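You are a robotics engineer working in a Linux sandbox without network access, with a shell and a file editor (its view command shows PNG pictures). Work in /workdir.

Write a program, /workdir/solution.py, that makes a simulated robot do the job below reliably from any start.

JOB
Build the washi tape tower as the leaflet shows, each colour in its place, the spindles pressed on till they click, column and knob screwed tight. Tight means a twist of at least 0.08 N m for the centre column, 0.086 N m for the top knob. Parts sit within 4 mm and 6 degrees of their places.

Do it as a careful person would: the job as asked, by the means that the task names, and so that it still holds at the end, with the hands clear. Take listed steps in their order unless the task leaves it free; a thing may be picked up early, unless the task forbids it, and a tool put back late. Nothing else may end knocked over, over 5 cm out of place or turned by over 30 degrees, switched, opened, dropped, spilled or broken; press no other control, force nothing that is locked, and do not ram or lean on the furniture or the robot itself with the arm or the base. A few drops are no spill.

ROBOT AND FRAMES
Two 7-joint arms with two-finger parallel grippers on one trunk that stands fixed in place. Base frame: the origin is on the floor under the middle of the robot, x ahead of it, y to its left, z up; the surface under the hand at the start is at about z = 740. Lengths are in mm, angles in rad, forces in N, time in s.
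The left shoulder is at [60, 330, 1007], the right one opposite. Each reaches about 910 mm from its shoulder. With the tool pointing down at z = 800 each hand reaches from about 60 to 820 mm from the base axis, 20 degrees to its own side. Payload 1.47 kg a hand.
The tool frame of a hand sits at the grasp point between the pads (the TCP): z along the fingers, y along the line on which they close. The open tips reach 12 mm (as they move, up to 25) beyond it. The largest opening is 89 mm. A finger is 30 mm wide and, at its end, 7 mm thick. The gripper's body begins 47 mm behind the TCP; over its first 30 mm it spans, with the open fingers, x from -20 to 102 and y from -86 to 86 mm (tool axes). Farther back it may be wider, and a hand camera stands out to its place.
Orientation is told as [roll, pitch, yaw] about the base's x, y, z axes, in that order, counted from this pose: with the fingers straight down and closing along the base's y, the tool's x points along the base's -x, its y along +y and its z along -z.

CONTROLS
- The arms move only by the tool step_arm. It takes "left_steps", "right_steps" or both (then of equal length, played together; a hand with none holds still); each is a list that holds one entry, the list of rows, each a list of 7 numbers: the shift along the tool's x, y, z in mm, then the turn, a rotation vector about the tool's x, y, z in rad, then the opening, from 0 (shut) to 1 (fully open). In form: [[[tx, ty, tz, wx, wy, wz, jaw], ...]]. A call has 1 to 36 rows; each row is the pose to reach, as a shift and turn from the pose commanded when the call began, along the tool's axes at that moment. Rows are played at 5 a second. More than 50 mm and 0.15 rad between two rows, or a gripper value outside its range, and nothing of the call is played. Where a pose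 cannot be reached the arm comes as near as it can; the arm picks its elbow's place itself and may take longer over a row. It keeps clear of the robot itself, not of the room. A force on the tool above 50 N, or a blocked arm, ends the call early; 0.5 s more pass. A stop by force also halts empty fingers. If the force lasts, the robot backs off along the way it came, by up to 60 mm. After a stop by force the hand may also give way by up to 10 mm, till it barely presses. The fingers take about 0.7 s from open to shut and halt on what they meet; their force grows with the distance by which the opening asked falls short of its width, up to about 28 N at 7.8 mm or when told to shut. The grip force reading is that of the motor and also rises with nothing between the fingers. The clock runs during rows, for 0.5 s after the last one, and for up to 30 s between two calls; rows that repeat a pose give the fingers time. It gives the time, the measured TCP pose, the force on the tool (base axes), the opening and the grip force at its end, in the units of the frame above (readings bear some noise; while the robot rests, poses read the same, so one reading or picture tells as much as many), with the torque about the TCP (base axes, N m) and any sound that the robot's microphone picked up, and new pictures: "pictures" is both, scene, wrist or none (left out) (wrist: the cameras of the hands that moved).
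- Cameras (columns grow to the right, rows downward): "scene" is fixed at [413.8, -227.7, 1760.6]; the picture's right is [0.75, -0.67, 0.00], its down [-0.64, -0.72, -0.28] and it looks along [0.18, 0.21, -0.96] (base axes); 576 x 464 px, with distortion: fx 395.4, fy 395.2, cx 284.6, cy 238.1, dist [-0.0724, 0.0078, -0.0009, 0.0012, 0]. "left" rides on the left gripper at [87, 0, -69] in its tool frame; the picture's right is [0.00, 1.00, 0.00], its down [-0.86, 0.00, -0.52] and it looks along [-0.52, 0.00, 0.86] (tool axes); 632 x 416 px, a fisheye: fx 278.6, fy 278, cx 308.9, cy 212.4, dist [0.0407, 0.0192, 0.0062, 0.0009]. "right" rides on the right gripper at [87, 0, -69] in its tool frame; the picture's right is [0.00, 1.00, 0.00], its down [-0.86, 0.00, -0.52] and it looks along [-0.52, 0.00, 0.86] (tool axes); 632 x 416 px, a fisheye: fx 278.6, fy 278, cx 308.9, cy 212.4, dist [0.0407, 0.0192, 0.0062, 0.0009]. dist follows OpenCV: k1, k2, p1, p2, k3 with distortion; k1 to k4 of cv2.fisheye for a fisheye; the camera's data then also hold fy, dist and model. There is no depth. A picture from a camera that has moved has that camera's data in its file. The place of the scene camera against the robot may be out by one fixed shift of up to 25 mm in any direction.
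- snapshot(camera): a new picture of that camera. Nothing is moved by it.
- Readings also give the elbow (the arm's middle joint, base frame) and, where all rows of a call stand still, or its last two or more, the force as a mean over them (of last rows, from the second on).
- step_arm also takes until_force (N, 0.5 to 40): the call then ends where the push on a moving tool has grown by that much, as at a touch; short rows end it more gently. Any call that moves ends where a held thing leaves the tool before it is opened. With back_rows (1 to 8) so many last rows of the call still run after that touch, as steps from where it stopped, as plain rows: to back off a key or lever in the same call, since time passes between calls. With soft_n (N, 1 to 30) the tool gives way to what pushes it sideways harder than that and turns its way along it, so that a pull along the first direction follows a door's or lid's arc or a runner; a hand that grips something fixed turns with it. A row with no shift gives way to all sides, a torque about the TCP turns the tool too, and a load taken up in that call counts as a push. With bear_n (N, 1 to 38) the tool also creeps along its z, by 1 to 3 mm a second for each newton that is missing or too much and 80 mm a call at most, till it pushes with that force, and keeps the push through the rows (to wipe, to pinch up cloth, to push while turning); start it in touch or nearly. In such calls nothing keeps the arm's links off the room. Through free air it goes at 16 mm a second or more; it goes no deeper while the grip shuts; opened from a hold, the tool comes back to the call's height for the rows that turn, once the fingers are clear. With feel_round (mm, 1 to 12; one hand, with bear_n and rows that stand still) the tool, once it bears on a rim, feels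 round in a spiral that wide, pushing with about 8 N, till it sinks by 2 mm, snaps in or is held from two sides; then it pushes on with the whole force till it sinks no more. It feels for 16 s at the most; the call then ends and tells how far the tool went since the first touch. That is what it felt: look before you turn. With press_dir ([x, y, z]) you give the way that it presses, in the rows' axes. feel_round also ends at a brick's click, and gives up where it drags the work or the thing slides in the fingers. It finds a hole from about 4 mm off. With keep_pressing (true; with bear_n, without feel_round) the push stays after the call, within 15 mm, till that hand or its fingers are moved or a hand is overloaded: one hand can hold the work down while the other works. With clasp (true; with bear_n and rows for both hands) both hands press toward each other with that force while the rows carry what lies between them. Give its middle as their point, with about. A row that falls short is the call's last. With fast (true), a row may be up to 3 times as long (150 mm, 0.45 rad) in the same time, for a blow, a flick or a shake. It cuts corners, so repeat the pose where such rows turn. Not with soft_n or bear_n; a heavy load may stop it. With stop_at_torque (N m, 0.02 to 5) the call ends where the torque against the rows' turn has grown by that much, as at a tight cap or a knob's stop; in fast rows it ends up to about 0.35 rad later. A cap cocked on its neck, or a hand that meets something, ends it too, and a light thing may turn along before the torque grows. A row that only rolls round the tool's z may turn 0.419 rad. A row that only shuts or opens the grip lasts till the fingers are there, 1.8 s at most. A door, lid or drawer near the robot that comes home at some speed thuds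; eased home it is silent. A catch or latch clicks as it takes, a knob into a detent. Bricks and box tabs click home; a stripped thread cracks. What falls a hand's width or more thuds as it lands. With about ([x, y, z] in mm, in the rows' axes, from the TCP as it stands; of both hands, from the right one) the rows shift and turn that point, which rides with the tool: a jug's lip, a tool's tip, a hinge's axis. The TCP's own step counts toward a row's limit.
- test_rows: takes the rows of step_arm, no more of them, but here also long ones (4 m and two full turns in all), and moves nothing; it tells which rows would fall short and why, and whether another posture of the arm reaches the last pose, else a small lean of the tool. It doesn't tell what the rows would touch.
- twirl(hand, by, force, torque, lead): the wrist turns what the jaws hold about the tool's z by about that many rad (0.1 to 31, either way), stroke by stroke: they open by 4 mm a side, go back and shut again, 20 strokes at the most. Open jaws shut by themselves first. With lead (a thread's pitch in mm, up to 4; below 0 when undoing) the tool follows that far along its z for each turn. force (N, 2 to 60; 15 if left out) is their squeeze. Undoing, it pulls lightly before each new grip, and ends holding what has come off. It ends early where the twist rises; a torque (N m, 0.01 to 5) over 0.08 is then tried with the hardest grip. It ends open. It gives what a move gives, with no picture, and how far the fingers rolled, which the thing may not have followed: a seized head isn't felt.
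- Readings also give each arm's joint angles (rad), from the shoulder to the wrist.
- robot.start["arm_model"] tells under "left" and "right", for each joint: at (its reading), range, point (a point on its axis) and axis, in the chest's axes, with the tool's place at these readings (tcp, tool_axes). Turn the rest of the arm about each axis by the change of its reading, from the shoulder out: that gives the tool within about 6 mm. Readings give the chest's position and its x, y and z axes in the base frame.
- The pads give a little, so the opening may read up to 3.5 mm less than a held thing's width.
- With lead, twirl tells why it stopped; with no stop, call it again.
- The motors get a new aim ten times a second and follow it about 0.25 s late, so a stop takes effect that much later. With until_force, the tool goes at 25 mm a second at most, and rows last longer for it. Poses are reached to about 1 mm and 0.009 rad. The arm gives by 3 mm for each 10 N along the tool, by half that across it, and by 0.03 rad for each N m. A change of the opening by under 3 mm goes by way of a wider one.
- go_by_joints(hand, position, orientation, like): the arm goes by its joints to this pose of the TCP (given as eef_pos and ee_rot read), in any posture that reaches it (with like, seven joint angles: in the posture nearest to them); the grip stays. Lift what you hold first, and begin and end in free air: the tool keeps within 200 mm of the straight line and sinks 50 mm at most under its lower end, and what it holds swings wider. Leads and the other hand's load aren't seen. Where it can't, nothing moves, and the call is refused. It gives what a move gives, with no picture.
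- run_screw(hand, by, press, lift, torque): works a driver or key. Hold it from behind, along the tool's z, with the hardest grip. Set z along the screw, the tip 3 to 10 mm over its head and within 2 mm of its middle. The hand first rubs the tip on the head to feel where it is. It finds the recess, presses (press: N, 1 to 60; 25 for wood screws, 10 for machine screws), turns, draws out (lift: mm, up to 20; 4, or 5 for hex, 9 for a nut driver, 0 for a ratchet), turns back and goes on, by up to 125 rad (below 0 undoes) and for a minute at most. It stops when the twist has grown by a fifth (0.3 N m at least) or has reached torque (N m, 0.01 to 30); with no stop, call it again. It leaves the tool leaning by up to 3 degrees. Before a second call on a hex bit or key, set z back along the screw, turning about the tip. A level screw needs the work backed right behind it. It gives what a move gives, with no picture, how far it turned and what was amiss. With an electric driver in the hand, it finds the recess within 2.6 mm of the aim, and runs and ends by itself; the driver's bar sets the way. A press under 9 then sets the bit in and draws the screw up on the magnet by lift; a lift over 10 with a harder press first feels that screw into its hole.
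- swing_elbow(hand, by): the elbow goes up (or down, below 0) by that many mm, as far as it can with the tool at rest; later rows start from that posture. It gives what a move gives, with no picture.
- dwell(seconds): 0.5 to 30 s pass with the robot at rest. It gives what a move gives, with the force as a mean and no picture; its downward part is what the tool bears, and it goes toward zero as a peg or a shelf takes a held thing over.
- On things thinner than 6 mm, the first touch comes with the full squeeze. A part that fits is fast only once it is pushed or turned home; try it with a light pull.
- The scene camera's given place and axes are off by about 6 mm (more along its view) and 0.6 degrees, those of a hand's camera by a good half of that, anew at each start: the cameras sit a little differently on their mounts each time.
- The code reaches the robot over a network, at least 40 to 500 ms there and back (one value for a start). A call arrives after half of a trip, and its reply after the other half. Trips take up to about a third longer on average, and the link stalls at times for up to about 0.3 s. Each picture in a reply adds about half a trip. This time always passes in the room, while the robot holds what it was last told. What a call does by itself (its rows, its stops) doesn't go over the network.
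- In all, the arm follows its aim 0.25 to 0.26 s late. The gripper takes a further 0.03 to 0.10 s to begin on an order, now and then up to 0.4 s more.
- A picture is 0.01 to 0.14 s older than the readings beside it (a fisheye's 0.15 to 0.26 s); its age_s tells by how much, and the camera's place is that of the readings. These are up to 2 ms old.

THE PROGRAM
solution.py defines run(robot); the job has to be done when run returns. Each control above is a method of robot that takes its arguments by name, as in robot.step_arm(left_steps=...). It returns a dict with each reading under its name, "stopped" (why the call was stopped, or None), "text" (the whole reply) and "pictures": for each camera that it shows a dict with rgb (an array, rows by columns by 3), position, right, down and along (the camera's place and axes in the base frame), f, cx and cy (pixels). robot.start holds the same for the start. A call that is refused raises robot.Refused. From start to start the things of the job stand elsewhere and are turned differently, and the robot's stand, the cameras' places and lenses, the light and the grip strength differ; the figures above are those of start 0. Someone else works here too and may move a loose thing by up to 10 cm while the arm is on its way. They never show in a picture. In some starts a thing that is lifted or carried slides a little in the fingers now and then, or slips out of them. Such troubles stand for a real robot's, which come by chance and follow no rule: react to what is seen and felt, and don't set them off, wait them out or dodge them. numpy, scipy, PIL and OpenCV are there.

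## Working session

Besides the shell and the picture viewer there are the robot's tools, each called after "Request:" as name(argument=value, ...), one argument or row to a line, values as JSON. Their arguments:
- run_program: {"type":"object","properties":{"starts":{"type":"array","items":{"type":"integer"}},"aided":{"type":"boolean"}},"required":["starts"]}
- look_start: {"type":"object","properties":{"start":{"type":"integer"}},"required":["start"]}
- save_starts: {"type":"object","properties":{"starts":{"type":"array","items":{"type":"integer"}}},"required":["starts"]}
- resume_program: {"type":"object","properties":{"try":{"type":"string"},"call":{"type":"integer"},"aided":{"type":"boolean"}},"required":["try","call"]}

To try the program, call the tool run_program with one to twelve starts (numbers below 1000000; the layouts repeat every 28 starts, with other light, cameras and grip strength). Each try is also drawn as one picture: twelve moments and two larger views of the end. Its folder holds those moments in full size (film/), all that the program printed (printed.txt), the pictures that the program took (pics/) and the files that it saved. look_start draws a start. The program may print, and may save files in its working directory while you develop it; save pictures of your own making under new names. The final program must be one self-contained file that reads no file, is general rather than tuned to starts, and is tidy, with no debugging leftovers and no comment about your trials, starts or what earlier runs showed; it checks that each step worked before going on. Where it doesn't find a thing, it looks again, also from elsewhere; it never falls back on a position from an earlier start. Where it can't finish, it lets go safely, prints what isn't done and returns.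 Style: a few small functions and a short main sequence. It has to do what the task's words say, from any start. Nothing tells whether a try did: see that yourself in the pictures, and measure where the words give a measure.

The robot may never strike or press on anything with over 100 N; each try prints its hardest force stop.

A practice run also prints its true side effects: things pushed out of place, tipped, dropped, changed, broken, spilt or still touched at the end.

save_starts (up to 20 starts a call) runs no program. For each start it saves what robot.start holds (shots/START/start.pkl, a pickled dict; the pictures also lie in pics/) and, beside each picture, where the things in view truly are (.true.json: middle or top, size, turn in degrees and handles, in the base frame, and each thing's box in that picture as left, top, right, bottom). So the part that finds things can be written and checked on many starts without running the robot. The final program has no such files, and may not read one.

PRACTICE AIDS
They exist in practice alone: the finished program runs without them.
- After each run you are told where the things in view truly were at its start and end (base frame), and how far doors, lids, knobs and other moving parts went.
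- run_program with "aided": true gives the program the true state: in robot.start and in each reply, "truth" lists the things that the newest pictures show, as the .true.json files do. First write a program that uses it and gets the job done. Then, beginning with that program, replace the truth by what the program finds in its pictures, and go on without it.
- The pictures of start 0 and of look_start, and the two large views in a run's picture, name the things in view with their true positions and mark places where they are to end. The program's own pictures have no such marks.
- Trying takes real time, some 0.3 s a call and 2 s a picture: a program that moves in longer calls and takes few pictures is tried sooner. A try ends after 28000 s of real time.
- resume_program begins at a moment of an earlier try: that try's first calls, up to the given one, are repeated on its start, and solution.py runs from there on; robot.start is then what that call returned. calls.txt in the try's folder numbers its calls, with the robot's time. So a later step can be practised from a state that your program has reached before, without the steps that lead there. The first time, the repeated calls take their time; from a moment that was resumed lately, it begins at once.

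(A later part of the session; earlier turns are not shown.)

```bash
cd /workdir && cat src/00_head.py src/10_geometry.py src/15_shapes.py src/20_hand.py
```

```text
"""Builds the washi tape tower with two arms, guided by the hand cameras and by touch."""
import contextlib
import functools
import itertools

import cv2
import numpy as np
from scipy import ndimage
from scipy.spatial.transform import Rotation

# ---------------------------------------------------------------- geometry

UP = np.array([0.0, 0.0, 1.0])
POINTING_DOWN = np.diag([-1.0, 1.0, -1.0])


def pose(position=(0, 0, 0), axes=np.eye(3)):
    matrix = np.eye(4)
    matrix[:3, :3], matrix[:3, 3] = axes, position
    return matrix


def turn(vector):
    return Rotation.from_rotvec(vector).as_matrix()


def turn_between(a, b):
    """Rotation vector of the shortest turn from direction a to direction b."""
    normal = np.cross(a, b)
    size = np.linalg.norm(normal)
    return normal / size * np.arctan2(size, a @ b) if size > 1e-9 else np.array([np.pi * (a @ b < 0), 0, 0])


def rotation_vector(axes):
    return Rotation.from_matrix(axes).as_rotvec()


def shifted(matrix, by):
    return pose(matrix[:3, 3] + by, matrix[:3, :3])


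def apply(matrix, points):
    return np.asarray(points) @ matrix[:3, :3].T + matrix[:3, 3]


def heading(angle):
    return np.stack([np.cos(angle), np.sin(angle), np.zeros_like(angle)], -1)


def wrap(angle, period=2 * np.pi):
    return (angle + period / 2) % period - period / 2


def unit(vectors):
    return vectors / np.maximum(np.linalg.norm(vectors, axis=-1, keepdims=True), 1e-9)


def tilt_of(matrix):
    return np.arccos(np.clip(matrix[2, 2], -1, 1))

# ---------------------------------------------------------------- shapes

THIRDS = np.arange(3) * 2 * np.pi / 3
PEG_CIRCLE = 50.0


def ring(count):
    return heading(np.arange(count) * 2 * np.pi / count)


def subdivided(corners, spacing):
    corners = np.asarray(corners, float)
    pieces = [np.linspace(a, b, int(np.linalg.norm(b - a) / spacing) + 1, endpoint=False)
              for a, b in zip(corners, corners[1:])]
    return np.vstack(pieces + [corners[-1:]])


class Shape:
    """A profile of (radius, height) corners swept round the z axis, or round three arms.

    Edges are rows of (point, direction, normal of one face, normal of the other face, length, sharpness).
    Marks are circles (x, y, height, radius) that show on an upper face.
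    """

    def __init__(self, name, profile, around=36, arms=0.0, marks=(), crease=0.5):
        self.name, (self.radius, self.height) = name, np.max(profile, axis=0)
        self.arms, self.crease, self.middle = arms, crease, UP * self.height / 2
        self.section = np.zeros((400, 400), np.uint8)
        cv2.fillPoly(self.section, [np.int32(np.multiply(profile, 4))], 1)
        self.section = cv2.erode(self.section, np.ones((5, 5), np.uint8))
        self.section[:2] = 0
        spine, outward = self.three_arms() if arms else (np.zeros((around, 3)), ring(around))
        steps = subdivided(profile, 4.0)
        grid = spine + steps[:, None, :1] * outward + steps[:, None, 1:] * UP
        rise, sweep = np.diff(grid, axis=0), np.roll(grid, -1, axis=1) - grid
        along = np.broadcast_to(np.cross(UP, outward), rise.shape)
        normals = unit(np.cross(along, rise))
        self.skin, self.normals = (grid[:-1] + rise / 2).reshape(-1, 3), normals.reshape(-1, 3)
        self.corners = grid.reshape(-1, 3)
        self.reach = np.linalg.norm(self.corners - self.middle, axis=1).max()
        self.edges = np.vstack([
            self.edge_rows(grid[1:-1], along[1:], normals[:-1], normals[1:], sweep[1:-1]),
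            self.edge_rows(grid[:-1] + rise / 2, rise, normals, np.roll(normals, -1, axis=1), rise * (not arms))]
            + [self.mark(*mark) for mark in marks])

    def three_arms(self):
        side = np.linspace(0.6 * self.radius, self.arms, 12)
        spine = np.r_[side, [self.arms] * 11, side[::-1]]
        angle = np.r_[[-1] * 11, np.linspace(-1, 1, 13), [1] * 11] * np.pi / 2
        return (np.vstack([spine[:, None] * heading(arm) for arm in THIRDS]),
                np.vstack([heading(arm + angle) for arm in THIRDS]))

    def edge_rows(self, point, direction, first, second, span):
        rows = np.concatenate([point, unit(direction), first, second, np.linalg.norm(span, axis=-1, keepdims=True),
                               np.sum(first * second, -1, keepdims=True) < self.crease], -1).reshape(-1, 14)
        return rows[rows[:, 12] > 0.1]

    def mark(self, x, y, height, radius):
        outward = ring(int(12 + radius))
        rows = self.edge_rows([x, y, height] + radius * outward, np.cross(UP, outward), 0 * outward + UP,
                              0 * outward + UP, outward * radius * 2 * np.pi / len(outward))
        rows[:, 13] = 1
        return rows

    def contains(self, points):
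        x, y, z = np.moveaxis(points, -1, 0)
        radius = np.hypot(x, y)
        if self.arms:
            angle = wrap(np.arctan2(y, x), THIRDS[1])
            radius = np.hypot(np.maximum(radius * np.cos(angle) - self.arms, 0), radius * np.sin(angle))
        return self.section[np.clip(4 * z, 0, 399).astype(int), np.minimum(4 * radius, 399).astype(int)] > 0

    def outline(self, eye):
        """The edges that face an eye at this place."""
        sight = eye - self.edges[:, :3]
        first, second = (np.einsum("ij,ij->i", sight, self.edges[:, k:k + 3]) > 0 for k in (6, 9))
        return self.edges[(first != second) | (first & (self.edges[:, 13] > 0))]


BASE_HEIGHT = 24.0
BASE = Shape("base", [(70, 6), (81.8, 6), (81.8, 22.5), (80.7, BASE_HEIGHT), (0, BASE_HEIGHT)], around=120,
             marks=[(*PEG_CIRCLE * heading(angle)[:2], BASE_HEIGHT, 25.8) for angle in THIRDS])
PEG_PLACES = {disc: pose(PEG_CIRCLE * heading(angle) + UP * BASE_HEIGHT)
              for disc, angle in zip(("green", "purple", "red"), THIRDS)}
PEG = Shape("peg", [(3.8, 0), (3.8, 10), (2.3, 12), (0, 12)], around=16)
COLUMN = Shape("column", [(0, 0), (11, 0), (11, 3), (9, 10), (9, 56.2), (3, 56.2), (3, 82.6), (0, 82.6)], around=24)
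SPINDLE = Shape("spindle", [(0, 0), (14, 0), (14, 52), (11.5, 56), (4.4, 56), (4.4, 65.5), (3.3, 67.3), (0, 67.3)])
ROLL = Shape("roll", [(15.3, 7), (15.3, 0), (21.6, 0), (21.6, 15), (15.3, 15), (15.3, 7)])
CROWN = Shape("crown", [(0, 0), (13, 0), (13, 9.2), (0, 9.2)], arms=PEG_CIRCLE,
              marks=[(0, 0, 9.2, 3.5)] + [(*PEG_CIRCLE * heading(angle)[:2], 9.2, 5) for angle in THIRDS])
COLLAR = Shape("collar", [(3.3, 4), (3.3, 0), (11.9, 0), (11.9, 9.2), (3.3, 9.2), (3.3, 4)])
KNOB = Shape("knob", [(0, 12), (3.3, 12), (3.3, 0), (10, 0), (10, 6), (14.8, 9), (14.8, 22.5), (12, 26), (0, 26)], crease=0.8)


def unhidden(points, eye, pieces):
    """Which points no piece (shape, pose) hides from the eye."""
    sight = unit(eye - points)[:, None] * (np.arange(1.3, 8.5, 0.3) ** 2)[:, None] + points[:, None]
    return ~np.any([shape.contains(apply(np.linalg.inv(place), sight)).any(axis=1) for shape, place in pieces], 0)


def box_points(xs, ys, zs, spacing):
    axes = [np.linspace(a, b, int(abs(b - a) / spacing) + 2) for a, b in (xs, ys, zs)]
    grid = np.stack(np.meshgrid(*axes, indexing="ij"), -1)
    shell = np.ones(grid.shape[:3], bool)
    shell[1:-1, 1:-1, 1:-1] = False
    return grid[shell]


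def fingertip(opening):
    """How far the tips reach beyond the TCP at this opening."""
    return np.sqrt(55.0 ** 2 - (opening / 2 - 9) ** 2) - 29.9


def finger_points(opening, spacing):
    pad, tip = opening / 2, fingertip(opening)
    boxes = [((-15, 15), (pad, pad + 7), (tip - 10, tip)), ((-16, 16), (pad, pad + 14), (tip - 45, tip - 10)),
             ((-17, 17), (pad, pad + 27), (tip - 58, tip - 45)), ((-20, 20), (pad / 2, pad + 41), (-80, tip - 58))]
    points = np.vstack([box_points(*box, spacing) for box in boxes])
    return np.vstack([points, points * [1, -1, 1]])


GRIPPER_BODY = np.vstack([box_points((-30, 30), (-52, 52), (-80, -47), 8), box_points((-57, 42), (-52, 52), (-150, -78), 12),
                          box_points((72, 99), (-18, 18), (-100, -66), 8), box_points((42, 116), (-20, 20), (-150, -88), 12),
                          box_points((-55, 55), (-55, 55), (-310, -150), 30)])

# ---------------------------------------------------------------- arms

FULL_OPENING = 88.9
UPPER_ARM, FOREARM, FOREARM_DROOP, WRIST_BACK, WRIST_SIDE = 298.0, 351.0, 0.22, 246.8, 76.0
PARKING = np.array([350.0, 370.0, 990.0])
ROW_SHIFT, ROW_TURN, MOST_ROWS = 45.0, 0.14, 36


class Setback(Exception):
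    """A step did not go as it should; the message tells how."""


class Hand:
    """One arm: moves to absolute tool poses and keeps its latest readings."""

    def __init__(self, robot, side):
        self.robot, self.side = robot, side
        self.sign = 1 if side == "left" else -1
        self.shoulder = np.add(robot.start["chest position"], robot.start["arm_model"][side]["point"][0])
        self.opening, self.load, self.white = FULL_OPENING, None, None
        self.read(robot.start)
        lens = robot.start["pictures"][side]
        axes = Rotation.from_matrix(np.column_stack([lens["right"], lens["down"], lens["along"]])).as_matrix()
        self.mount = np.linalg.inv(self.pose) @ pose(lens["position"], axes)

    def read(self, reply, aim=None):
        """Take over a reply. The commanded pose is not reported, so it is tracked and drawn to the readings."""
        axes = Rotation.from_euler("xyz", reply[self.side + "_ee_rot"]).as_matrix() @ POINTING_DOWN
        self.pose = pose(reply[self.side + "_eef_pos"], axes)
        self.width = reply[self.side + "_width"]
        self.joints = reply[self.side + "_joint angles"]
        self.reply = reply
        miss = np.zeros(3) if aim is None else (aim - self.pose)[:3, 3]
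        self.arrived = (aim is not None and not reply["stopped"] and np.allclose(axes, aim[:3, :3], atol=0.04)
                        and np.linalg.norm(miss) < 4 + 0.02 * np.linalg.norm((aim - self.aim)[:3, 3]))
        self.aim = shifted(self.pose, 0.6 * self.arrived * miss / max(np.linalg.norm(miss), 1))
        return reply

    def azimuth(self, position):
        return np.arctan2(position[1] - self.shoulder[1], position[0] - self.shoulder[0])

    def compose(self, position, lean, spin):
        """Tool pose from a lean (rotation vector) and a spin; at spin 0 the camera is on the far side."""
        return pose(position, turn(lean) @ turn(UP * (self.azimuth(position) + np.pi + spin)) @ POINTING_DOWN)

    def split(self, tool):
        lean = turn_between(-UP, tool[:3, 2])
        side = turn(-lean) @ tool[:3, 0]
        return tool[:3, 3], lean, wrap(np.arctan2(side[1], side[0]) - self.azimuth(tool[:3, 3]))

    def reaching_out(self, position, lean=0.0, spin=0.0):
        return self.compose(position, lean * heading(self.azimuth(position) - np.pi / 2), spin)

    def slack(self, tool):
        """How much farther the arm could stretch at this tool pose."""
        to_shoulder = self.shoulder - (tool[:3, 3] - WRIST_BACK * tool[:3, 2])
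        along = to_shoulder @ tool[:3, 2]
        return UPPER_ARM + FOREARM - np.hypot(along, np.sqrt(to_shoulder @ to_shoulder - along ** 2) - WRIST_SIDE)

    def path(self, goals, stride):
        """Rows of poses through the goals, spinning the way that stays within the last joint's range."""
        position, lean, spin = self.split(self.aim)
        joint = self.sign * self.joints[6]
        last = np.r_[position, lean, joint + wrap(spin - joint)]
        for goal in goals:
            position, lean, spin = self.split(goal)
            same_side = abs(wrap(spin - last[6])) < 0.3
            end = np.r_[position, lean, last[6] + wrap(spin - last[6]) if same_side else spin]
            change = end - last
            swing = np.linalg.norm(change[3:6]) + abs(change[6] + self.azimuth(end) - self.azimuth(last))
            count = int(max(np.linalg.norm(change[:3]) / stride, 1.15 * swing / ROW_TURN)) + 1
            for share in np.arange(1, count + 1) / count:
                point = last + share * change
                drift = (1 - share) * self.azimuth(last) + share * self.azimuth(end) - self.azimuth(point)
                yield self.compose(point[:3], point[3:6], point[6] + drift)
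            last = end

    def move(self, *goals, opening=None, stride=ROW_SHIFT, rest=0, picture=False, **options):
        """Pass through the goals (none: stay). Tells whether the last one was reached."""
        self.opening = self.opening if opening is None else min(opening, FULL_OPENING)
        todo = list(self.path(goals or [self.aim], stride))
        todo += [todo[-1]] * (4 if picture else rest)
        while todo:
            rows, back = [], np.linalg.inv(self.aim)
            while todo and len(rows) < MOST_ROWS and (not rows or np.linalg.norm(rows[-1][3:6]) < 2.9):
                aim = todo.pop(0)
                step = back @ aim
                rows.append([*map(float, np.r_[step[:3, 3], rotation_vector(step[:3, :3])]),
                             float(self.opening / FULL_OPENING)])
            self.read(self.robot.step_arm(**{self.side + "_steps": [rows]}, **options,
                                          pictures="wrist" if picture and not todo else "none"), aim)
            if not self.arrived:
                break
        return self.arrived

    def settle(self, goal, point):
        """Go to a pose, and make up for what the joints' coarse steps leave over at a point of the tool's frame."""
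        self.move(goal)
        for _ in range(3):
            miss = (apply(goal, point) - apply(self.pose, point)) * [1, 1, 0]
            if self.arrived and np.linalg.norm(miss) > 0.45:
                self.move(shifted(self.aim, 0.7 * miss))
        return self.arrived

    def twirl(self, **options):
        return self.read(self.robot.twirl(hand=self.side, **options))

    def spin_to(self, spin):
        """Straighten up and spin in place. Going by the joints also brings a drifted elbow back upright."""
        position, lean, now = self.split(self.aim)
        outward = max(lean @ heading(self.azimuth(position) - np.pi / 2), 0)
        if np.linalg.norm(lean) - outward > 0.05:
            self.move(self.reaching_out(position, outward, now))
        goal = self.raised(self.reaching_out(position, outward, spin), 0)
        angles = Rotation.from_matrix(goal[:3, :3] @ POINTING_DOWN).as_euler("xyz")
        posture = np.array([-self.sign * self.azimuth(position), 0.2, 0, 1.8, 0, 1.0, self.sign * spin])
        with contextlib.suppress(self.robot.Refused):
            self.read(self.robot.go_by_joints(hand=self.side, position=goal[:3, 3].tolist(), orientation=angles.tolist(),
                                              like=posture.tolist()), goal)

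    def raised(self, tool, height):
        """The pose at this height above a tool pose, drawn in as far as the arm's length asks."""
        tool = shifted(tool, UP * max(height - tool[2, 3], 0))
        return shifted(tool, 1.3 * min(self.slack(tool) - 3, 0) * heading(self.azimuth(tool[:3, 3])))

    def travel(self, goal, height, **options):
        """Rise to this height, spin, and cross over to the point above the goal."""
        if self.aim[2, 3] < height - 3:
            self.move(self.raised(self.aim, height))
        spin = self.split(goal)[2]
        if abs(spin - self.split(self.aim)[2]) > 0.6 or abs(self.joints[2]) > 0.3:
            self.spin_to(spin)
        if not self.move(self.raised(goal, height), **options):
            raise Setback(f"the {self.side} hand did not get across")

    def look(self, goal=None, height=0.0, **options):
        """Travel above the goal (none: stay) and take a picture."""
        if goal is None:
            self.move(picture=True)
        else:
            self.travel(goal, height, picture=True, **options)
        return View(self.reply["pictures"][self.side], self)

    def park(self):
        self.travel(self.reaching_out(PARKING * [1, self.sign, 1]), 930)

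    def wrist_at(self, tool):
        """With the elbow up: about how far the wrist bends down at a tool pose, and the last joint's angle."""
        line = tool[:3, 3] - WRIST_BACK * tool[:3, 2] - self.shoulder
        length, hinge = np.linalg.norm(line) - 0.9 * WRIST_SIDE, unit(np.array([-line[1], line[0], 0]))
        droop = FOREARM_DROOP + np.arccos(min((length ** 2 + FOREARM ** 2 - UPPER_ARM ** 2) / (2 * length * FOREARM), 1))
        forearm = turn(droop * hinge) @ unit(line)
        return np.cross(hinge, forearm) @ tool[:3, 2], np.arctan2(forearm @ tool[:3, 1], forearm @ tool[:3, 0])

    def can_reach(self, tool):
        """Whether the arm gets to this pose and above it, clear of its joints' limits and of the other, parked hand."""
        ends = tool[:3, 3] - np.outer([0, WRIST_BACK], tool[:3, 2]) - PARKING * [1, -self.sign, 1]
        if (tool[2, 2] > -0.63 or self.slack(tool) < 8 or self.slack(shifted(tool, UP * (905 - tool[2, 3]))) < 4
                or np.hypot(ends[:, 0], ends[:, 1]).min() < 270):
            return False
        (bend, roll), spin = self.wrist_at(tool), self.split(tool)[2]
        return bend > 0.15 and abs(spin) < 2.7 and abs(spin + wrap(roll - spin)) < 2.65
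```

```bash
cd /workdir && cat src/30_view.py src/40_find.py src/45_parts.py
```

```text
# ---------------------------------------------------------------- pictures

def sample(image, pixels):
    pixels = np.float32(pixels)
    flat = pixels.reshape(-1, pixels.shape[-2], 2)
    return cv2.remap(image, flat, None, cv2.INTER_LINEAR).reshape(*pixels.shape[:-1], -1)


def nudge(change):
    return pose(change[:3], turn(change[3:6]))


class View:
    """One picture of a hand camera, with the pose and the opening of that hand."""

    def __init__(self, picture, hand):
        self.lens, self.hand, self.tool, self.opening = picture, hand, hand.pose, hand.width
        self.rgb = cv2.GaussianBlur(np.float32(picture["rgb"]), (0, 0), 0.6)
        self.set_mount(hand.mount)
        self.mask_gripper()

    def set_mount(self, mount):
        self.camera = self.tool @ mount
        self.eye = self.camera[:3, 3]

    def pixels(self, points):
        local = (points - self.eye) @ self.camera[:3, :3]
        side = np.hypot(local[..., 0], local[..., 1]) + 1e-9
        angle = np.arctan2(side, local[..., 2])
        scale = angle * np.polyval([*self.lens["dist"][::-1], 1], angle ** 2) / side
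        return local[..., :2] * scale[..., None] * [self.lens["f"], self.lens["fy"]] + [self.lens["cx"], self.lens["cy"]]

    def mask_gripper(self):
        """For each pixel, how far the camera sees before its own gripper is in the way."""
        height, width = self.rgb.shape[:2]
        depth = np.full((height, width), 5000, np.float32)
        points = apply(self.tool, finger_points(self.opening, 1.2))
        u, v = np.rint(self.pixels(points)).astype(int).T
        inside = (u >= 0) & (u < width) & (v >= 0) & (v < height)
        np.minimum.at(depth, (v[inside], u[inside]), np.linalg.norm(points - self.eye, axis=1)[inside])
        v, u = np.ogrid[:height, :width]
        depth[(np.hypot(u - self.lens["cx"], v - self.lens["cy"]) > 1.1 * self.lens["f"]) | (v > 0.9 * height) | (v < 2)] = 0
        self.free = cv2.erode(depth, np.ones((7, 7), np.uint8))

    def sees(self, points):
        return np.linalg.norm(points - self.eye, axis=-1) < sample(self.free, self.pixels(points))[..., 0]

    def colours(self, points):
        return sample(self.rgb, self.pixels(points)) / self.hand.white

    def outline(self, pieces, hiders=()):
        """Visible edges of the pieces (shape, pose), as points, directions and lengths."""
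        found = []
        for shape, place in pieces:
            edges = shape.outline(apply(np.linalg.inv(place), self.eye))
            found.append(np.column_stack([apply(place, edges[:, :3]), edges[:, 3:6] @ place[:3, :3].T, edges[:, 12]]))
        found = np.vstack(found)
        found = found[self.sees(found[:, :3]) & unhidden(found[:, :3], self.eye, [*pieces, *hiders])]
        return found[:, :3], found[:, 3:6], found[:, 6]

    def match(self, points, directions, reach):
        """The picture's edge next to each model edge: its pixel, its normal (per unit of reach) and its contrast."""
        start = self.pixels(points)
        normal = unit(self.pixels(points + 0.2 * directions) - start)[:, ::-1] * [1, -1]
        zoom = max(1.0, 0.8 * self.lens["f"] / np.linalg.norm(points[0] - self.eye))
        steps = np.arange(-int(2 * reach * zoom) - 2, int(2 * reach * zoom) + 3) / 2
        line = sample(self.rgb, start[:, None] + steps[:, None] * normal[:, None])
        slope = np.linalg.norm(line[:, 2:] - line[:, :-2], axis=2)
        before, here, after = slope[:, :-2], slope[:, 1:-1], slope[:, 2:]
        contrast = here / (line[:, 2:-2].mean(axis=2) + 25) * (here >= before) * (here > after)
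        best = np.arange(len(points)), np.argmax(np.minimum(contrast, 0.25) / (1 + (steps[2:-2] / steps[-3]) ** 2), axis=1)
        fraction = (after - before)[best] / np.maximum(2 * (2 * here - before - after)[best], 1e-6)
        offset = steps[2:-2][best[1]] + 0.5 * np.clip(fraction, -1, 1)
        return start + offset[:, None] * normal, normal / zoom, contrast[best]


def align(pieces, views, motion, spread, reaches=(4, 3, 2, 2), hiders=()):
    """Find the change that lays the pieces' edges on those in the pictures.

    motion(change) gives the pieces' displacement, and spread how large each entry of the change may be.
    Returns the change, the share of the outline that the pictures bear out, and that outline's length.
    """
    change = np.zeros(len(spread))
    for reach in reaches:
        matches, now = [], motion(change)
        for view in views:
            points, directions, lengths = view.outline([(shape, now @ place) for shape, place in pieces], hiders)
            if len(points) > 8:
                pixel, normal, contrast = view.match(points, directions, reach)
                matches.append((view, apply(np.linalg.inv(now), points), pixel, normal, contrast, lengths))
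        if not matches:
            return change, 0.0, 0.0

        def misfit(trial):
            moved = motion(trial)
            return np.concatenate([np.sum((view.pixels(apply(moved, points)) - pixel) * normal, axis=1)
                                   for view, points, pixel, normal, _, _ in matches])

        contrast, length = (np.concatenate([match[k] for match in matches]) for k in (4, 5))
        strength, error, step = np.minimum(contrast / 0.12, 1), misfit(change), np.zeros(len(spread))
        slopes = np.column_stack([misfit(change + 1e-3 * row) - error for row in np.diag(spread)]) * 1e3
        for _ in range(4):
            weight = strength / (1 + ((error + slopes @ step) / (0.3 * reach)) ** 2) ** 2
            step = -np.linalg.solve(slopes.T @ (weight[:, None] * slopes) + np.eye(len(spread)),
                                    slopes.T @ (weight * error) + change / spread)
        change = change + step * spread
    support = np.average(strength * np.exp(-((error + slopes @ step) / 0.8) ** 2), weights=length)
    return change, support, length.sum()


def refined(shape, place, views, spread, axes=np.eye(3), **options):
    """The pose of one shape that fits the pictures, as align rates it; it shifts along and turns about these axes."""
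    frame = pose(apply(place, shape.middle), axes)
    back = np.linalg.inv(frame)
    change, *rating = align([(shape, place)], views, lambda change: frame @ nudge(change) @ back, spread, **options)
    return frame @ nudge(change) @ back @ place, *rating
# ---------------------------------------------------------------- finding things

COLOURS = {
    "light wood": (0.66, 0.57, 0.43), "dark wood": (0.37, 0.28, 0.22), "brass": (0.78, 0.63, 0.26),
    "purple": (0.56, 0.40, 0.76), "green": (0.38, 0.66, 0.44), "red": (0.84, 0.35, 0.35),
    "pink": (0.93, 0.67, 0.81), "white": (1.0, 1.0, 1.0), "orange": (0.93, 0.62, 0.36),
    "black": (0.30, 0.30, 0.31), "blue": (0.36, 0.51, 0.82), "yellow": (0.98, 0.90, 0.46), "mat": (0.54, 0.59, 0.62)}
TABLE_TOP, MAT_TOP, LEAFLET_SLOPE, LEAFLET_WIDTH = 740.0, 749.0, np.radians(60.4), 420.0
LEAFLET_PICTURES = ((149, 85), (25, 83), (-125, 69))  # middle and width of those in its lowest row
CELL, LAYERS = 2.0, np.array([4.0, 8.0, 14.0, 22.0, 36.0, 50.0])


def likeness(colours, name):
    """How well white-balanced colours (0 to 1) fit a named one; shade and pallor count less than hue."""
    level, wanted = colours.mean(axis=-1) + 1e-3, np.array(COLOURS[name], np.float32)
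    tint, wanted_tint = colours / level[..., None] - 1, wanted / wanted.mean() - 1
    strength = np.linalg.norm(wanted_tint)
    along = tint @ unit(wanted_tint)
    across = np.sum(tint ** 2, axis=-1) - along ** 2
    shade = np.log(level / wanted.mean())
    shade = np.maximum(shade, shade / 2) if name == "dark wood" else shade
    shade = 4 * np.maximum(-shade, 0) if name == "white" else (shade / 0.4) ** 2
    return np.exp(-0.5 * (across / (0.05 + 0.08 * strength) ** 2 + shade
                          + ((along - strength) / (0.05 + 0.3 * strength)) ** 2))


def cells_of(low, high, height=0.0):
    x, y = np.meshgrid(np.arange(low[0], high[0], CELL), np.arange(low[1], high[1], CELL), indexing="ij")
    return np.stack([x, y, np.full_like(x, height)], -1)


def table_white(views):
    """The table's colour in these pictures: the brightest fifth of the work area."""
    cells = cells_of((300, -480), (800, 480), TABLE_TOP)[::4, ::4]
    seen = [sample(view.rgb, view.pixels(cells))[view.sees(cells)] for view in views]
    return np.median([np.median(rgb[rgb.sum(1) >= np.percentile(rgb.sum(1), 80)], axis=0) for rgb in seen], axis=0)


def votes(views, cells, names):
    """For each colour, the share of the pictures that show it at each of these points."""
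    total, count = np.zeros((len(names), *cells.shape[:-1]), np.float32), 0.2
    for view in views:
        pixels, seen = np.float32(view.pixels(cells)), view.sees(cells)
        count = count + seen
        for share, name in zip(total, names):
            share += seen * sample(likeness(np.float32(view.rgb / view.hand.white), name), pixels)[..., 0]
    return dict(zip(names, total / np.float32(count)))


def find_mat(views):
    """The near right and the far left corner of the mat."""
    cells = cells_of((300, -600), (950, 600), MAT_TOP)
    mat = votes(views, cells, ["mat"])["mat"] > 0.5
    rows, columns = (np.flatnonzero(share > 0.45 * share.max()) for share in (mat.mean(1), mat.mean(0)))
    return cells[rows[0], columns[0], :2] - 1, cells[rows[-1], columns[-1], :2] + 1


def find_leaflet(views, mat):
    """The pose of the middle of the leaflet's foot: where the pictures agree best on its print."""
    rise = np.array([np.cos(LEAFLET_SLOPE), 0, np.sin(LEAFLET_SLOPE)])
    sheet = np.arange(10, 110, 3.0)[:, None, None] * rise + np.arange(-360, 361, 3.0)[:, None] * np.array([0, 1, 0])

    def agreement(place):
        points = apply(place, sheet)
        prints = [view.colours(points).mean(axis=2) for view in views]
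        prints = [(grey - cv2.blur(grey, (5, 5))) * view.sees(points) for grey, view in zip(prints, views)]
        return np.mean(np.sum(prints, 0) ** 2 - np.sum(np.square(prints), 0), axis=0)

    place = pose((mat[1][0] + 48, (mat[0][1] + mat[1][1]) / 2, TABLE_TOP))
    for gaps, angles in ((np.arange(-48, 49, 4), np.arange(-4, 5) * 0.03), (np.arange(-2, 3), np.arange(-2, 3) * 0.008)):
        place = max((place @ pose((gap, 0, 0), turn(UP * angle)) for gap in gaps for angle in angles),
                    key=lambda place: agreement(place).sum())
    points, across = apply(place, sheet[2:18]), sheet[0, :, 1]
    seen = sum(view.sees(points) for view in views)
    paper = sum(view.colours(points).min(axis=2) * view.sees(points) for view in views).sum(0) / (seen.sum(0) + 1e-6)
    pictures = sum(abs(across - middle) < width / 2 for middle, width in LEAFLET_PICTURES)
    pattern = (pictures - 0.57) * (abs(across) < LEAFLET_WIDTH / 2)
    return place @ pose((0, across[np.argmin(np.correlate(paper, pattern, "same") + 99 * (abs(across) > 150))], 0))


def find_base(views):
    """The likeliest pose of the base, from its wooden rim, with its x axis towards the green disc."""
    cells = cells_of((350, -400), (900, 400), MAT_TOP + BASE_HEIGHT)
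    beyond = np.linalg.norm(cells_of((-96, -96), (97, 97)), axis=-1) - BASE.radius
    rim, around = abs(beyond + 5) < 4, abs(beyond - 8) < 4
    score = cv2.filter2D(votes(views, cells, ["light wood"])["light wood"], -1, rim / rim.sum() - around / around.sum())
    middle = cells.reshape(-1, 3)[score.argmax()] - UP * BASE_HEIGHT
    places = [pose(middle, turn(UP * angle)) for angle in np.radians(np.arange(0, 360, 2))]
    discs = [votes(views, np.array([apply(place @ peg, 21 * ring(24)) for place in places]), [disc])[disc].mean(axis=1)
             for disc, peg in PEG_PLACES.items()]
    return places[np.argmax(ndimage.gaussian_filter1d(np.sum(discs, axis=0), 2, mode="wrap"))]
# ---------------------------------------------------------------- loose parts

def leaning(tilt, count):
    return [turn(UP * angle) @ turn([0, tilt, 0]) for angle in np.arange(count) * 2 * np.pi / count]


ATTITUDES = {
    COLUMN: [np.eye(3)] + leaning(np.pi / 2, 24), SPINDLE: [np.eye(3)] + leaning(np.pi / 2, 24),
    ROLL: [np.eye(3)] + leaning(0.3, 4) + leaning(np.pi / 2, 12)[:6],
    COLLAR: [np.eye(3)] + leaning(0.45, 4) + leaning(np.pi / 2, 8)[:4],
    CROWN: [turn(UP * angle) for angle in np.arange(20) * THIRDS[1] / 20],
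    KNOB: [np.eye(3), turn([0, np.pi, 0])] + leaning(0.6, 4) + leaning(np.pi / 2, 8) + leaning(2.3, 6)}


class Part:
    """A shape of some colour at a pose; for a part that was found, how well and in which views."""

    def __init__(self, shape, colour, place, quality=1.0, views=()):
        self.shape, self.colour, self.place, self.quality, self.views = shape, colour, place, quality, views

    def moved(self, by):
        return Part(self.shape, self.colour, by @ self.place)

    @property
    def name(self):
        return f"{self.colour} roll" if self.shape is ROLL else self.shape.name

    @property
    def piece(self):
        return self.shape, self.place

    @property
    def middle(self):
        return apply(self.place, self.shape.middle)

    @property
    def kind(self):
        return self.shape, self.colour

    def covers(self, points):
        """Which points of the ground lie too near for another part's middle."""
        cores = apply(self.place, self.shape.middle + np.arange(0, self.shape.arms + 1, 10)[:, None, None] * heading(THIRDS))
        return np.any([np.linalg.norm((points - core)[..., :2], axis=-1) < 20
                       for core in np.unique(cores.reshape(-1, 3), axis=0)], axis=0)

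    def overlaps(self, other):
        return any(a.shape.contains(apply(np.linalg.inv(a.place) @ b.place, b.shape.skin)).mean() > 0.06
                   for a, b in ((self, other), (other, self))) or np.linalg.norm(self.middle - other.middle) < 17


def resting(shape, axes, point):
    """The pose of a shape in this attitude with its middle over a point of the ground."""
    lowest = ((shape.corners - shape.middle) @ axes[2]).min()
    return pose(point - UP * lowest - axes @ shape.middle, axes)


def stencil(shape, axes, pale):
    """Weights for the layers of colour votes: positive inside the shape, negative close around it.

    Of a part as pale as the table only the top stands out."""
    half = np.ceil((shape.reach + 8) / CELL) * CELL
    cells = cells_of((-half, -half), (half + 1, half + 1)) + LAYERS[:, None, None, None] * UP
    inside = shape.contains(apply(np.linalg.inv(resting(shape, axes, np.zeros(3))), cells))
    inside &= cells[..., 2] > 10 * pale
    near, far = (ndimage.binary_dilation(inside, np.ones((1, 3, 3)), steps) for steps in (2 - pale, 4 - pale))
    around = far & ~near
    return np.float32(inside / inside.sum() - around / around.sum())


def guesses(shape, colour, shares, ground, count):
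    """Lists of likely poses for each of the places where the colour votes look most like the shape."""
    attitudes = ATTITUDES[shape]
    scores = np.array([sum(cv2.filter2D(share, -1, layer) for share, layer in zip(shares, weights) if layer.any())
                       for weights in (stencil(shape, axes, colour == "white") for axes in attitudes)])
    best = scores.max(axis=0) * np.isfinite(ground[..., 2])
    peaks = np.argwhere((best == ndimage.maximum_filter(best, 13)) & (best > max(0.08, 0.3 * best.max())))
    for row, column in sorted(peaks, key=lambda peak: -best[tuple(peak)])[:count]:
        window = np.s_[max(row - 3, 0):row + 4, max(column - 3, 0):column + 4]
        local, cells = scores[:, window[0], window[1]].reshape(len(scores), -1), ground[window].reshape(-1, 3)
        likely = np.argsort(-local.max(axis=1))[:len(scores) if shape is KNOB else 5]
        tries = [(likely[0] if shape is CROWN else 0, height) for height in np.unique(cells[np.isfinite(cells[:, 2]), 2])]
        tries += [(k, ground[row, column, 2]) for k in likely]
        yield [resting(shape, attitudes[k], np.r_[cells[local[k].argmax(), :2], height]) for k, height in dict.fromkeys(tries)]


def colour_fit(shape, colour, place, views, light=1.0):
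    """How well the visible surface of a shape at this pose has this colour."""
    coloured = (np.hypot(*shape.skin[:, :2].T) > {ROLL: 18, COLUMN: 5}.get(shape, 0))
    points, normals = apply(place, shape.skin[coloured]), shape.normals[coloured] @ place[:3, :3].T
    total, weight = 0.0, 1e-6
    for view in views:
        facing = np.maximum(np.sum(unit(view.eye - points) * normals, axis=1), 0) * view.sees(points)
        total, weight = total + facing @ likeness(view.colours(points) / light, colour), weight + facing.sum()
    return total / weight


def best_views(views, point, count=3):
    around = point + np.vstack([25 * ring(6), [0, 0, 0]])
    return sorted((view for view in views if view.sees(around).mean() > 0.5),
                  key=lambda view: np.linalg.norm(view.eye - point) / view.sees(around).mean() ** 2)[:count]


def fitted(shape, colour, places, views):
    """The part that results from the best of these first guesses; standing level counts as most likely."""
    views = best_views(views, apply(places[0], shape.middle))

    def attempt(place, free, reaches):
        spread = [3, 3, 2, 0.15, 0.15, 0.15] if free else [3, 3, 0.1, 1e-4, 1e-4, 0.15]
        place, support, length = refined(shape, place, views, spread, reaches=reaches)
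        likely = np.sqrt(colour_fit(shape, colour, place, views))
        return (support - 0.25) * length * likely, place, support * likely

    def best(starts, free, reaches):
        return sorted((attempt(place, free, reaches) for place in starts), key=lambda found: -found[0])

    standing = [place for place in places if tilt_of(place) < 0.01][:2]
    level = best([shifted(place, by) for place in standing for by in [0 * UP, *5 * ring(4)]], False, (6, 4, 2, 2))[0]
    rough = best([level[1], *places[1:]], True, (5, 3, 2))
    free = best([found[1] for found in rough[:3]], True, (3, 2, 2))[0]
    return Part(shape, colour, *(level if level[0] > 0.88 * free[0] else free)[1:], views)


def find_parts(views, kinds, ground, known=(), least=0.26):
    """Look for parts of these kinds (shape, colour) that rest on the ground, apart from the known ones."""
    shares = votes(views, np.nan_to_num(ground, nan=TABLE_TOP) + LAYERS[:, None, None, None] * UP, list({kind[1] for kind in kinds}))
    found, ground = [], ground.copy()
    for shape, colour in sorted(dict.fromkeys(kinds), key=lambda kind: (kind[1] in ("white", "black"), -kind[0].reach)):
        wanted = kinds.count((shape, colour))
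        for part in [*known, *found]:
            ground[part.covers(ground), 2] = np.nan
        candidates = [fitted(shape, colour, places, views)
                      for places in guesses(shape, colour, shares[colour], ground, wanted + 3)]
        for part in sorted(candidates, key=lambda part: -part.quality):
            if wanted and part.quality > least and not any(map(part.overlaps, [*known, *found])):
                found.append(part)
                wanted -= 1
    return found
```

```bash
cd /workdir && cat src/50_bench.py src/60_plan.py
```

```text
# ---------------------------------------------------------------- the work place

STACKS = {"purple": ("purple", "pink", "black"), "green": ("green", "white", "blue"), "red": ("red", "orange", "yellow")}
STEPS = ([Part(COLUMN, "dark wood", pose(UP * BASE_HEIGHT))]
         + [Part(SPINDLE, "light wood", PEG_PLACES[disc]) for disc in STACKS]
         + [Part(ROLL, STACKS[disc][level], shifted(PEG_PLACES[disc], UP * level * ROLL.height))
            for level in range(3) for disc in STACKS]
         + [Part(CROWN, "dark wood", pose(UP * 80.1)), Part(COLLAR, "brass", pose(UP * 89.3)),
            Part(KNOB, "dark wood", pose(UP * 98.5))])
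PEGS = [Part(PEG, "light wood", place) for place in PEG_PLACES.values()]
SURVEY = (((480, 340, 1000), 0.25), ((690, 330, 980), 0.5), ((660, 90, 980), 0.5), ((480, 90, 1000), 0.25))
MAP_LOW, MAP_HIGH = np.array([100, -750]), np.array([1150, 750])
LEVEL_SPREAD = [5, 5, 0.05, 1e-4, 1e-4, 0.08]


def cell_index(points):
    index = np.rint((points[..., :2] - MAP_LOW) / CELL).astype(int)
    return tuple(np.moveaxis(np.clip(index, 0, (MAP_HIGH - MAP_LOW) // int(CELL) - 1), -1, 0))


def floor_map(mat, leaflet):
    """Cells at the height of the table, the mat, the leaflet, the things behind it and the side wall."""
    cells = cells_of(MAP_LOW, MAP_HIGH, TABLE_TOP)
    sheet = apply(np.linalg.inv(leaflet), cells)
    beyond = sheet[..., 0] - 80 * (abs(sheet[..., 1]) > LEAFLET_WIDTH / 2 + 4)
    cells[..., 2] += np.maximum(beyond, 0) * np.tan(LEAFLET_SLOPE) + 1000 * (cells[..., 1] < mat[0][1] - 290)
    cells[np.all((cells[..., :2] > mat[0]) & (cells[..., :2] < mat[1]), axis=-1), 2] = MAT_TOP
    return cells


class Bench:
    """What is known of the work place: its furniture, the tower so far and the loose parts."""

    def __init__(self, robot):
        self.hands = [Hand(robot, side) for side in ("left", "right")]
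        self.built, self.loose, self.active = [], [], None
        self.base = self.mat = self.floor = None
        self.focus = np.array([500.0, 0.0, TABLE_TOP])
        self.round, self.chance = 0, np.random.default_rng(0)
        self.survey_spins = itertools.cycle((0.0, 0.55, -0.55))

    def whim(self):
        """A random share in the choice of poses, so that a step that drags on is not tried the same way again."""
        return 0.1 * max(self.round - 2, 0) * self.chance.random()

    def use(self, hand):
        """Only one hand works at a time; the other one waits at its side."""
        if self.active not in (None, hand):
            self.active.park()
        self.active = hand
        return hand

    def tower(self, base=None):
        base = self.base if base is None else base
        return [Part(BASE, "light wood", base)] + [step.moved(base) for step in self.built + PEGS]

    def missing(self):
        """The kinds of the parts that are still needed and whose places are not known."""
        kinds = [step.kind for step in STEPS if step not in self.built]
        for part in self.loose + [hand.load for hand in self.hands if hand.load]:
            kinds.remove(part.kind)
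        return kinds

    def clear_height(self):
        """The height above which nothing stands in the way."""
        return 16 + max(apply(part.place, part.shape.corners)[:, 2].max() for part in self.tower() + self.loose)

    def heights(self, without=None):
        """Maps of the highest thing over each cell, with a narrow and with a wide margin."""
        top = np.float32(self.floor[..., 2])
        for part in self.tower() + self.loose:
            if part is not without:
                points = apply(part.place, part.shape.corners)
                np.maximum.at(top, cell_index(points), points[:, 2])
        top = cv2.morphologyEx(top, cv2.MORPH_CLOSE, np.ones((3, 3), np.uint8))
        return [cv2.dilate(top, cv2.getStructuringElement(cv2.MORPH_ELLIPSE, (size, size))) for size in (3, 11)]

    def ground(self, low, high):
        """The cells between two corners, at the height where a part could rest, or at none."""
        low, high = np.maximum(low, self.mat[0] - (250, 290)), np.minimum(high, self.mat[1] + (130, 290))
        rows, columns = cell_index(np.array([low, high]))
        cells = self.floor[slice(*rows), slice(*columns)].copy()
        cells[..., 2] = np.where(cells[..., 2] == MAT_TOP, MAT_TOP, np.where(cells[..., 2] < 755, TABLE_TOP, np.nan))
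        cells[np.linalg.norm((cells - self.base[:3, 3])[..., :2], axis=-1) < BASE.radius, 2] = MAT_TOP + BASE_HEIGHT
        return cells

    def overview(self):
        """Pictures of the whole table, from other places than the last time."""
        views, spin = [], next(self.survey_spins)
        for hand in self.hands:
            self.use(hand)
            views += [hand.look(hand.reaching_out([x, hand.sign * y - 50 * spin, z], lean, spin), 930, opening=FULL_OPENING)
                      for (x, y, z), lean in SURVEY]
        return views

    def get_bearings(self):
        """Find the furniture, the base and all parts, and calibrate the cameras on the way."""
        views = self.overview()
        for hand in self.hands:
            hand.white = table_white([view for view in views if view.hand is hand])
        self.base = refined(BASE, find_base(views), views, LEVEL_SPREAD, reaches=(8, 6, 4, 3))[0]
        for hand in reversed(self.hands):
            self.calibrate(self.use(hand), [view for view in views if view.hand is hand])
        self.mat = find_mat(views)
        self.floor = floor_map(self.mat, find_leaflet([view for view in views if view.tool[0, 3] > 600], self.mat))
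        self.search_table(views)
        if self.missing():
            self.search_table()

    def calibrate(self, hand, views):
        """Find how the camera sits on the hand, from pictures of the base at different spins."""
        over = hand.raised(hand.reaching_out(self.base[:3, 3]), 1000)[:3, 3] * [1, 1, 0] + UP * 885
        views = views + [hand.look(hand.reaching_out(over, 0, spin), 885) for spin in (-2.0, 0.0, 2.0)]
        mount, base, back = hand.mount, self.base, np.linalg.inv(self.base)

        def motion(change):
            for view in views:
                view.set_mount(mount @ nudge(change[6:]))
            return base @ nudge(change) @ back

        change, support, _ = align([part.piece for part in self.tower()], views, motion,
                                   LEVEL_SPREAD + [4, 4, 4, 0.01, 0.01, 0.01], reaches=(10, 8, 5, 3, 2, 2, 2))
        if support < 0.5:
            raise Setback(f"the {hand.side} camera's pictures of the base do not agree")
        self.base, hand.mount = motion(change) @ base, mount @ nudge(change[6:])
        for view in views:
            view.mask_gripper()

    def tower_at(self, base, views, hiders=()):
        """Whether the pictures show the tower at about this pose; if so, its pose is measured anew."""
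        tower, back = self.tower(base), np.linalg.inv(base)
        firm = [part.piece for part in tower if part.shape not in (ROLL, COLLAR)]
        hiders = [*hiders, *(part.piece for part in tower + self.loose if part.shape in (ROLL, COLLAR))]
        change, support, _ = align(firm, views, lambda change: base @ nudge(change) @ back, LEVEL_SPREAD,
                                   reaches=(8, 5, 3, 2, 2), hiders=hiders)
        if support > 0.38:
            self.base = base @ nudge(change)
        return support > 0.38

    def search_table(self, views=None):
        if not views:
            views = self.overview()
            self.follow_tower(views)
        self.loose = []
        self.loose = find_parts(views, self.missing(), self.ground(MAP_LOW, MAP_HIGH), self.tower())

    def follow_tower(self, views):
        return self.tower_at(self.base, views) or self.tower_at(find_base(views), views)

    def search_near(self, hand, point):
        """Look from three sides at what lies round a point; returns the pictures."""
        over = hand.raised(hand.reaching_out(point, 0.2), 960)[:3, 3]
        views = [hand.look(hand.reaching_out(over, 0.2, spin), 930, opening=None if hand.load else FULL_OPENING)
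                 for spin in np.array([-1.2, 0.0, 1.2]) + 2 * self.whim()]
        if np.linalg.norm((point - self.base[:3, 3])[:2]) < 180:
            self.follow_tower(views)
        self.loose = [part for part in self.loose if np.abs(part.middle - point)[:2].max() > 130]
        self.loose += find_parts(views, self.missing(), self.ground(point[:2] - 170, point[:2] + 170),
                                 self.tower() + self.loose, 0.39)
        return views

    def still_there(self, part, view):
        """Check a part against a close picture and measure its pose anew."""
        level = tilt_of(part.place) < 0.02
        hiders = [other.piece for other in self.tower() + self.loose
                  if other is not part and np.linalg.norm(other.middle - part.middle) < 150]
        spread = [2, 2, 0.1, 1e-4, 1e-4, 0.05] if level else [2, 2, 1, 0.04, 0.04, 0.05]
        place, support, _ = refined(part.shape, part.place, [view], spread, reaches=(5, 3, 2, 2), hiders=hiders)
        part.quality = support * np.sqrt(colour_fit(*part.kind, place, [view]))
        if not level and np.linalg.norm((place - part.place)[:3, 3]) < 3:
            place = refined(part.shape, place, [view, view, *part.views], spread, reaches=(3, 2), hiders=hiders)[0]
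        part.place = place
        return part.quality > 0.28

    def on_seat(self, step, view):
        """Whether a picture shows the step's part at its place on the tower."""
        part = step.moved(self.base)
        return self.still_there(part, view) and np.linalg.norm(part.middle - step.moved(self.base).middle) < 3
# ---------------------------------------------------------------- planning

# For each shape: its width in the fingers, the stretch of its axis on which the pads may bear,
# the point on it that the fingers go for, and how far they reach past that point.
HOLDS = {COLUMN: (18.0, (12, 56), 43.0, 12.0), SPINDLE: (28.0, (2, 52), 42.0, 12.0), ROLL: (43.5, (0, 15), 7.5, 9.0),
         CROWN: (26.0, (0, 9.2), 4.6, 6.0), COLLAR: (23.5, (0, 9.2), 4.6, 6.0), KNOB: (29.6, (9, 22.5), 16.0, 9.0)}
TIP_MARGIN, RELEASE_GAP, CROWN_GRIP = 1.6, 9.0, 29.0
SCREWED = {COLUMN: 0.16, KNOB: 0.2}  # the twist to which they are tightened, N m


@functools.lru_cache(None)
def gripper_points(width, gap):
    return np.vstack([finger_points(width, 6), finger_points(width + gap, 6), GRIPPER_BODY])


def intrusion(top, tool, points):
    """How far the tool would have to rise for these of its points to clear the height map."""
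    points = apply(tool, points)
    return (top[cell_index(points)] - points[:, 2]).max()


def bearing_length(shape, hold):
    """The length of the line along which the pads touch a part; hold is the tool's pose in the part's frame."""
    width, stretch, _, _ = HOLDS[shape]
    line = np.arange(*stretch, 0.5)[:, None] * UP + [CROWN_GRIP * (shape is CROWN), 0, 0]
    x, _, z = apply(np.linalg.inv(hold), line).T
    return 0.5 * np.sum((abs(x) < 14) & (z < fingertip(width) - 0.5) & (z > -10))


def spins(shape, start=0.0):
    """The turns about its own axis that leave a shape as it was."""
    return [pose(axes=turn(UP * angle)) for angle in (THIRDS if shape is CROWN else start + np.arange(24) * np.pi / 12)]


@functools.lru_cache(None)
def holds(shape):
    """Poses of the tool in a part's frame, with the fingers closing along its y axis, and what speaks against each."""
    width, _, height, depth = HOLDS[shape]
    tips = np.array([[x, 0, fingertip(width)] for x in (-15, 15)])
    found = []
    for lean, aside, flip in itertools.product(np.arange(-15, 17) * np.pi / 16, (0, -5, 5, -10, 10), range(1 + (shape is CROWN))):
        hold = pose((CROWN_GRIP * (shape is CROWN), 0, height), turn([0, lean, 0]) @ turn(UP * np.pi * flip) @ POINTING_DOWN)
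        hold = hold @ pose((aside, 0, depth - fingertip(width)))
        if abs(lean) < 0.9:
            hold = shifted(hold, UP * max(TIP_MARGIN - apply(hold, tips)[:, 2].min(), 0))
        if lean or not aside or shape not in SCREWED:
            found.append((hold, min(abs(lean), 1) + 0.03 * abs(aside) + 0.3 * flip))
    return found


def grasps(bench, part, maps, among=None):
    """The ways to pick a part up, the best first, as (hand, tool pose, the part in the tool's frame, finger gap)."""
    narrow, wide = maps
    width, stretch = HOLDS[part.shape][:2]
    enough = min(stretch[1] - stretch[0] - TIP_MARGIN, 22)
    across = np.cross(part.place[:3, 2], UP) @ part.place[:3, :3]
    found = []
    for spin in spins(part.shape, np.arctan2(across[1], across[0])):
        frame = part.place @ spin
        for hold, cost in (among or holds(part.shape)) if abs(frame[2, 1]) < 0.45 else ():
            tool = frame @ hold
            for hand in [hand for hand in bench.hands if hand.can_reach(tool)]:
                for gap in (18.0, 8.0):
                    rise = max(intrusion(narrow, tool, gripper_points(width, gap)) + TIP_MARGIN, 0)
                    lifted = shifted(tool, UP * rise)
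                    bearing = min(bearing_length(part.shape, np.linalg.inv(frame) @ lifted) / enough, 1)
                    crowding = np.clip(intrusion(wide, lifted, gripper_points(width, gap)), 0, 12) / 12
                    if bearing > 0.42:
                        found.append((cost + 3 * (1 - bearing) + 0.5 * crowding + 0.4 * (gap < 10) + abs(frame[2, 1])
                                      + strain(hand, lifted) + 0.15 * (hand is not bench.active) + bench.whim(),
                                      (hand, lifted, Part(*part.kind, np.linalg.inv(lifted) @ frame), gap)))
                    if rise < 0.5 and crowding == 0:
                        break
    return [grasp for _, grasp in sorted(found, key=lambda entry: entry[0])]


def strain(hand, tool):
    """What speaks against a tool pose: lean, a stretched arm, a far side and much spin."""
    position, lean, spin = hand.split(tool)
    return (0.5 * lean @ lean + 0.3 * np.exp(-hand.slack(tool) / 15) + 0.02 * spin ** 2
            + 0.3 * min(hand.sign * hand.azimuth(position), 0) ** 2)


def best_placing(bench, hand, load, goals, seat, maps, near):
    """Of these poses for a held part, the one that suits the hand best, coming from the tool pose near.

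    On its seat a part takes less lean, and one that is to be screwed on must be in line with the wrist."""
    points, found = gripper_points(HOLDS[load.shape][0], RELEASE_GAP), []
    hold = np.linalg.inv(load.place)
    if seat and (hold[2, 2] > -0.79 or load.shape in SCREWED and (hold[2, 2] > -0.9988 or abs(load.place[0, 3]) > 2.5)):
        return None
    for goal in goals:
        tool = goal @ hold
        if hand.can_reach(tool) and intrusion(maps[0], tool, points) < 0.6:
            crowding = np.clip(intrusion(maps[1], tool, points), 0, 12) / 12
            spin = abs(hand.split(tool)[2] - hand.split(near)[2])
            found.append((strain(hand, tool) + 0.5 * crowding + 0.1 * spin + bench.whim(), goal))
    return next((goal for _, goal in sorted(found, key=lambda entry: entry[0])
                 if abs(goal[2, 2]) > 0.5 or can_be_righted(bench, Part(*load.kind, goal), maps)), None)


def can_be_righted(bench, part, maps):
    """Whether a lying part can be gripped from half way between above and its top, with some room to spare."""
    halfway = [entry for entry in holds(part.shape) if np.isclose(entry[0][2, 2], -np.sqrt(0.5))]
    return all(grasps(bench, part.moved(pose(by)), maps, halfway) for by in 8 * ring(3))


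def free_spots(bench, part):
    """Points of level ground that both hands reach well, as far as can be from other things."""
    cells = bench.floor[cell_index(cells_of((360, -160), (680, 161))[::10, ::10])].reshape(-1, 3)
    around = bench.floor[cell_index(cells[:, None] + (75 if part.shape is CROWN else 40) * ring(8))]
    cells = np.array([cell for cell in cells[np.ptp(around[..., 2], axis=1) == 0]
                      if all(hand.can_reach(hand.reaching_out(cell + 40 * UP)) for hand in bench.hands)])
    room = np.min([np.linalg.norm((cells - other.middle)[:, :2], axis=1) - other.shape.radius - other.shape.arms
                   - 0.3 * other.shape.height for other in bench.tower() + bench.loose if other is not part], axis=0)
    return cells[np.argsort(0.1 * abs(cells[:, 1]) - np.minimum(room, 110))[:3]]


def destinations(bench, part, step):
    """Sets of poses to which a part may go, the most wanted first, each with the step that it would finish.

    After the step's seat come free spots, where the part is put as nearly upright as one grip allows."""
    if step and step.kind == part.kind:
        yield [bench.base @ step.place @ spin for spin in spins(step.shape)], step
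    spots = free_spots(bench, part)
    for tilts in ((0,), (-np.pi / 2, np.pi / 2), (np.pi,)):
        yield [resting(part.shape, turn(UP * angle) @ turn([0, tilt, 0]), spot)
               for spot in spots for tilt in tilts for angle in np.arange(16) * np.pi / 8], None


def plan_grasp(bench, part, step):
    """The best grasp among those that get the part to the most wanted destination, or None."""
    maps = bench.heights(without=part)
    choices = grasps(bench, part, maps)
    for goals, seat in destinations(bench, part, step):
        tried = set()
        for hand, tool, load, gap in choices:
            key = hand, (load.place.round(1) + 0).tobytes()
            if key not in tried and best_placing(bench, hand, load, goals, seat, maps, tool) is not None:
                return hand, tool, load, gap
            tried.add(key)
    return None


def plan_placing(bench, hand, step):
    """The pose to which the hand takes what it holds, and the step that this finishes, if any."""
    maps = bench.heights()
    for goals, seat in destinations(bench, hand.load, step):
        goal = best_placing(bench, hand, hand.load, goals, seat, maps, hand.pose)
        if goal is not None:
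            return goal, seat
    raise Setback(f"there is no place for the {hand.load.shape.name} as it is held")
```

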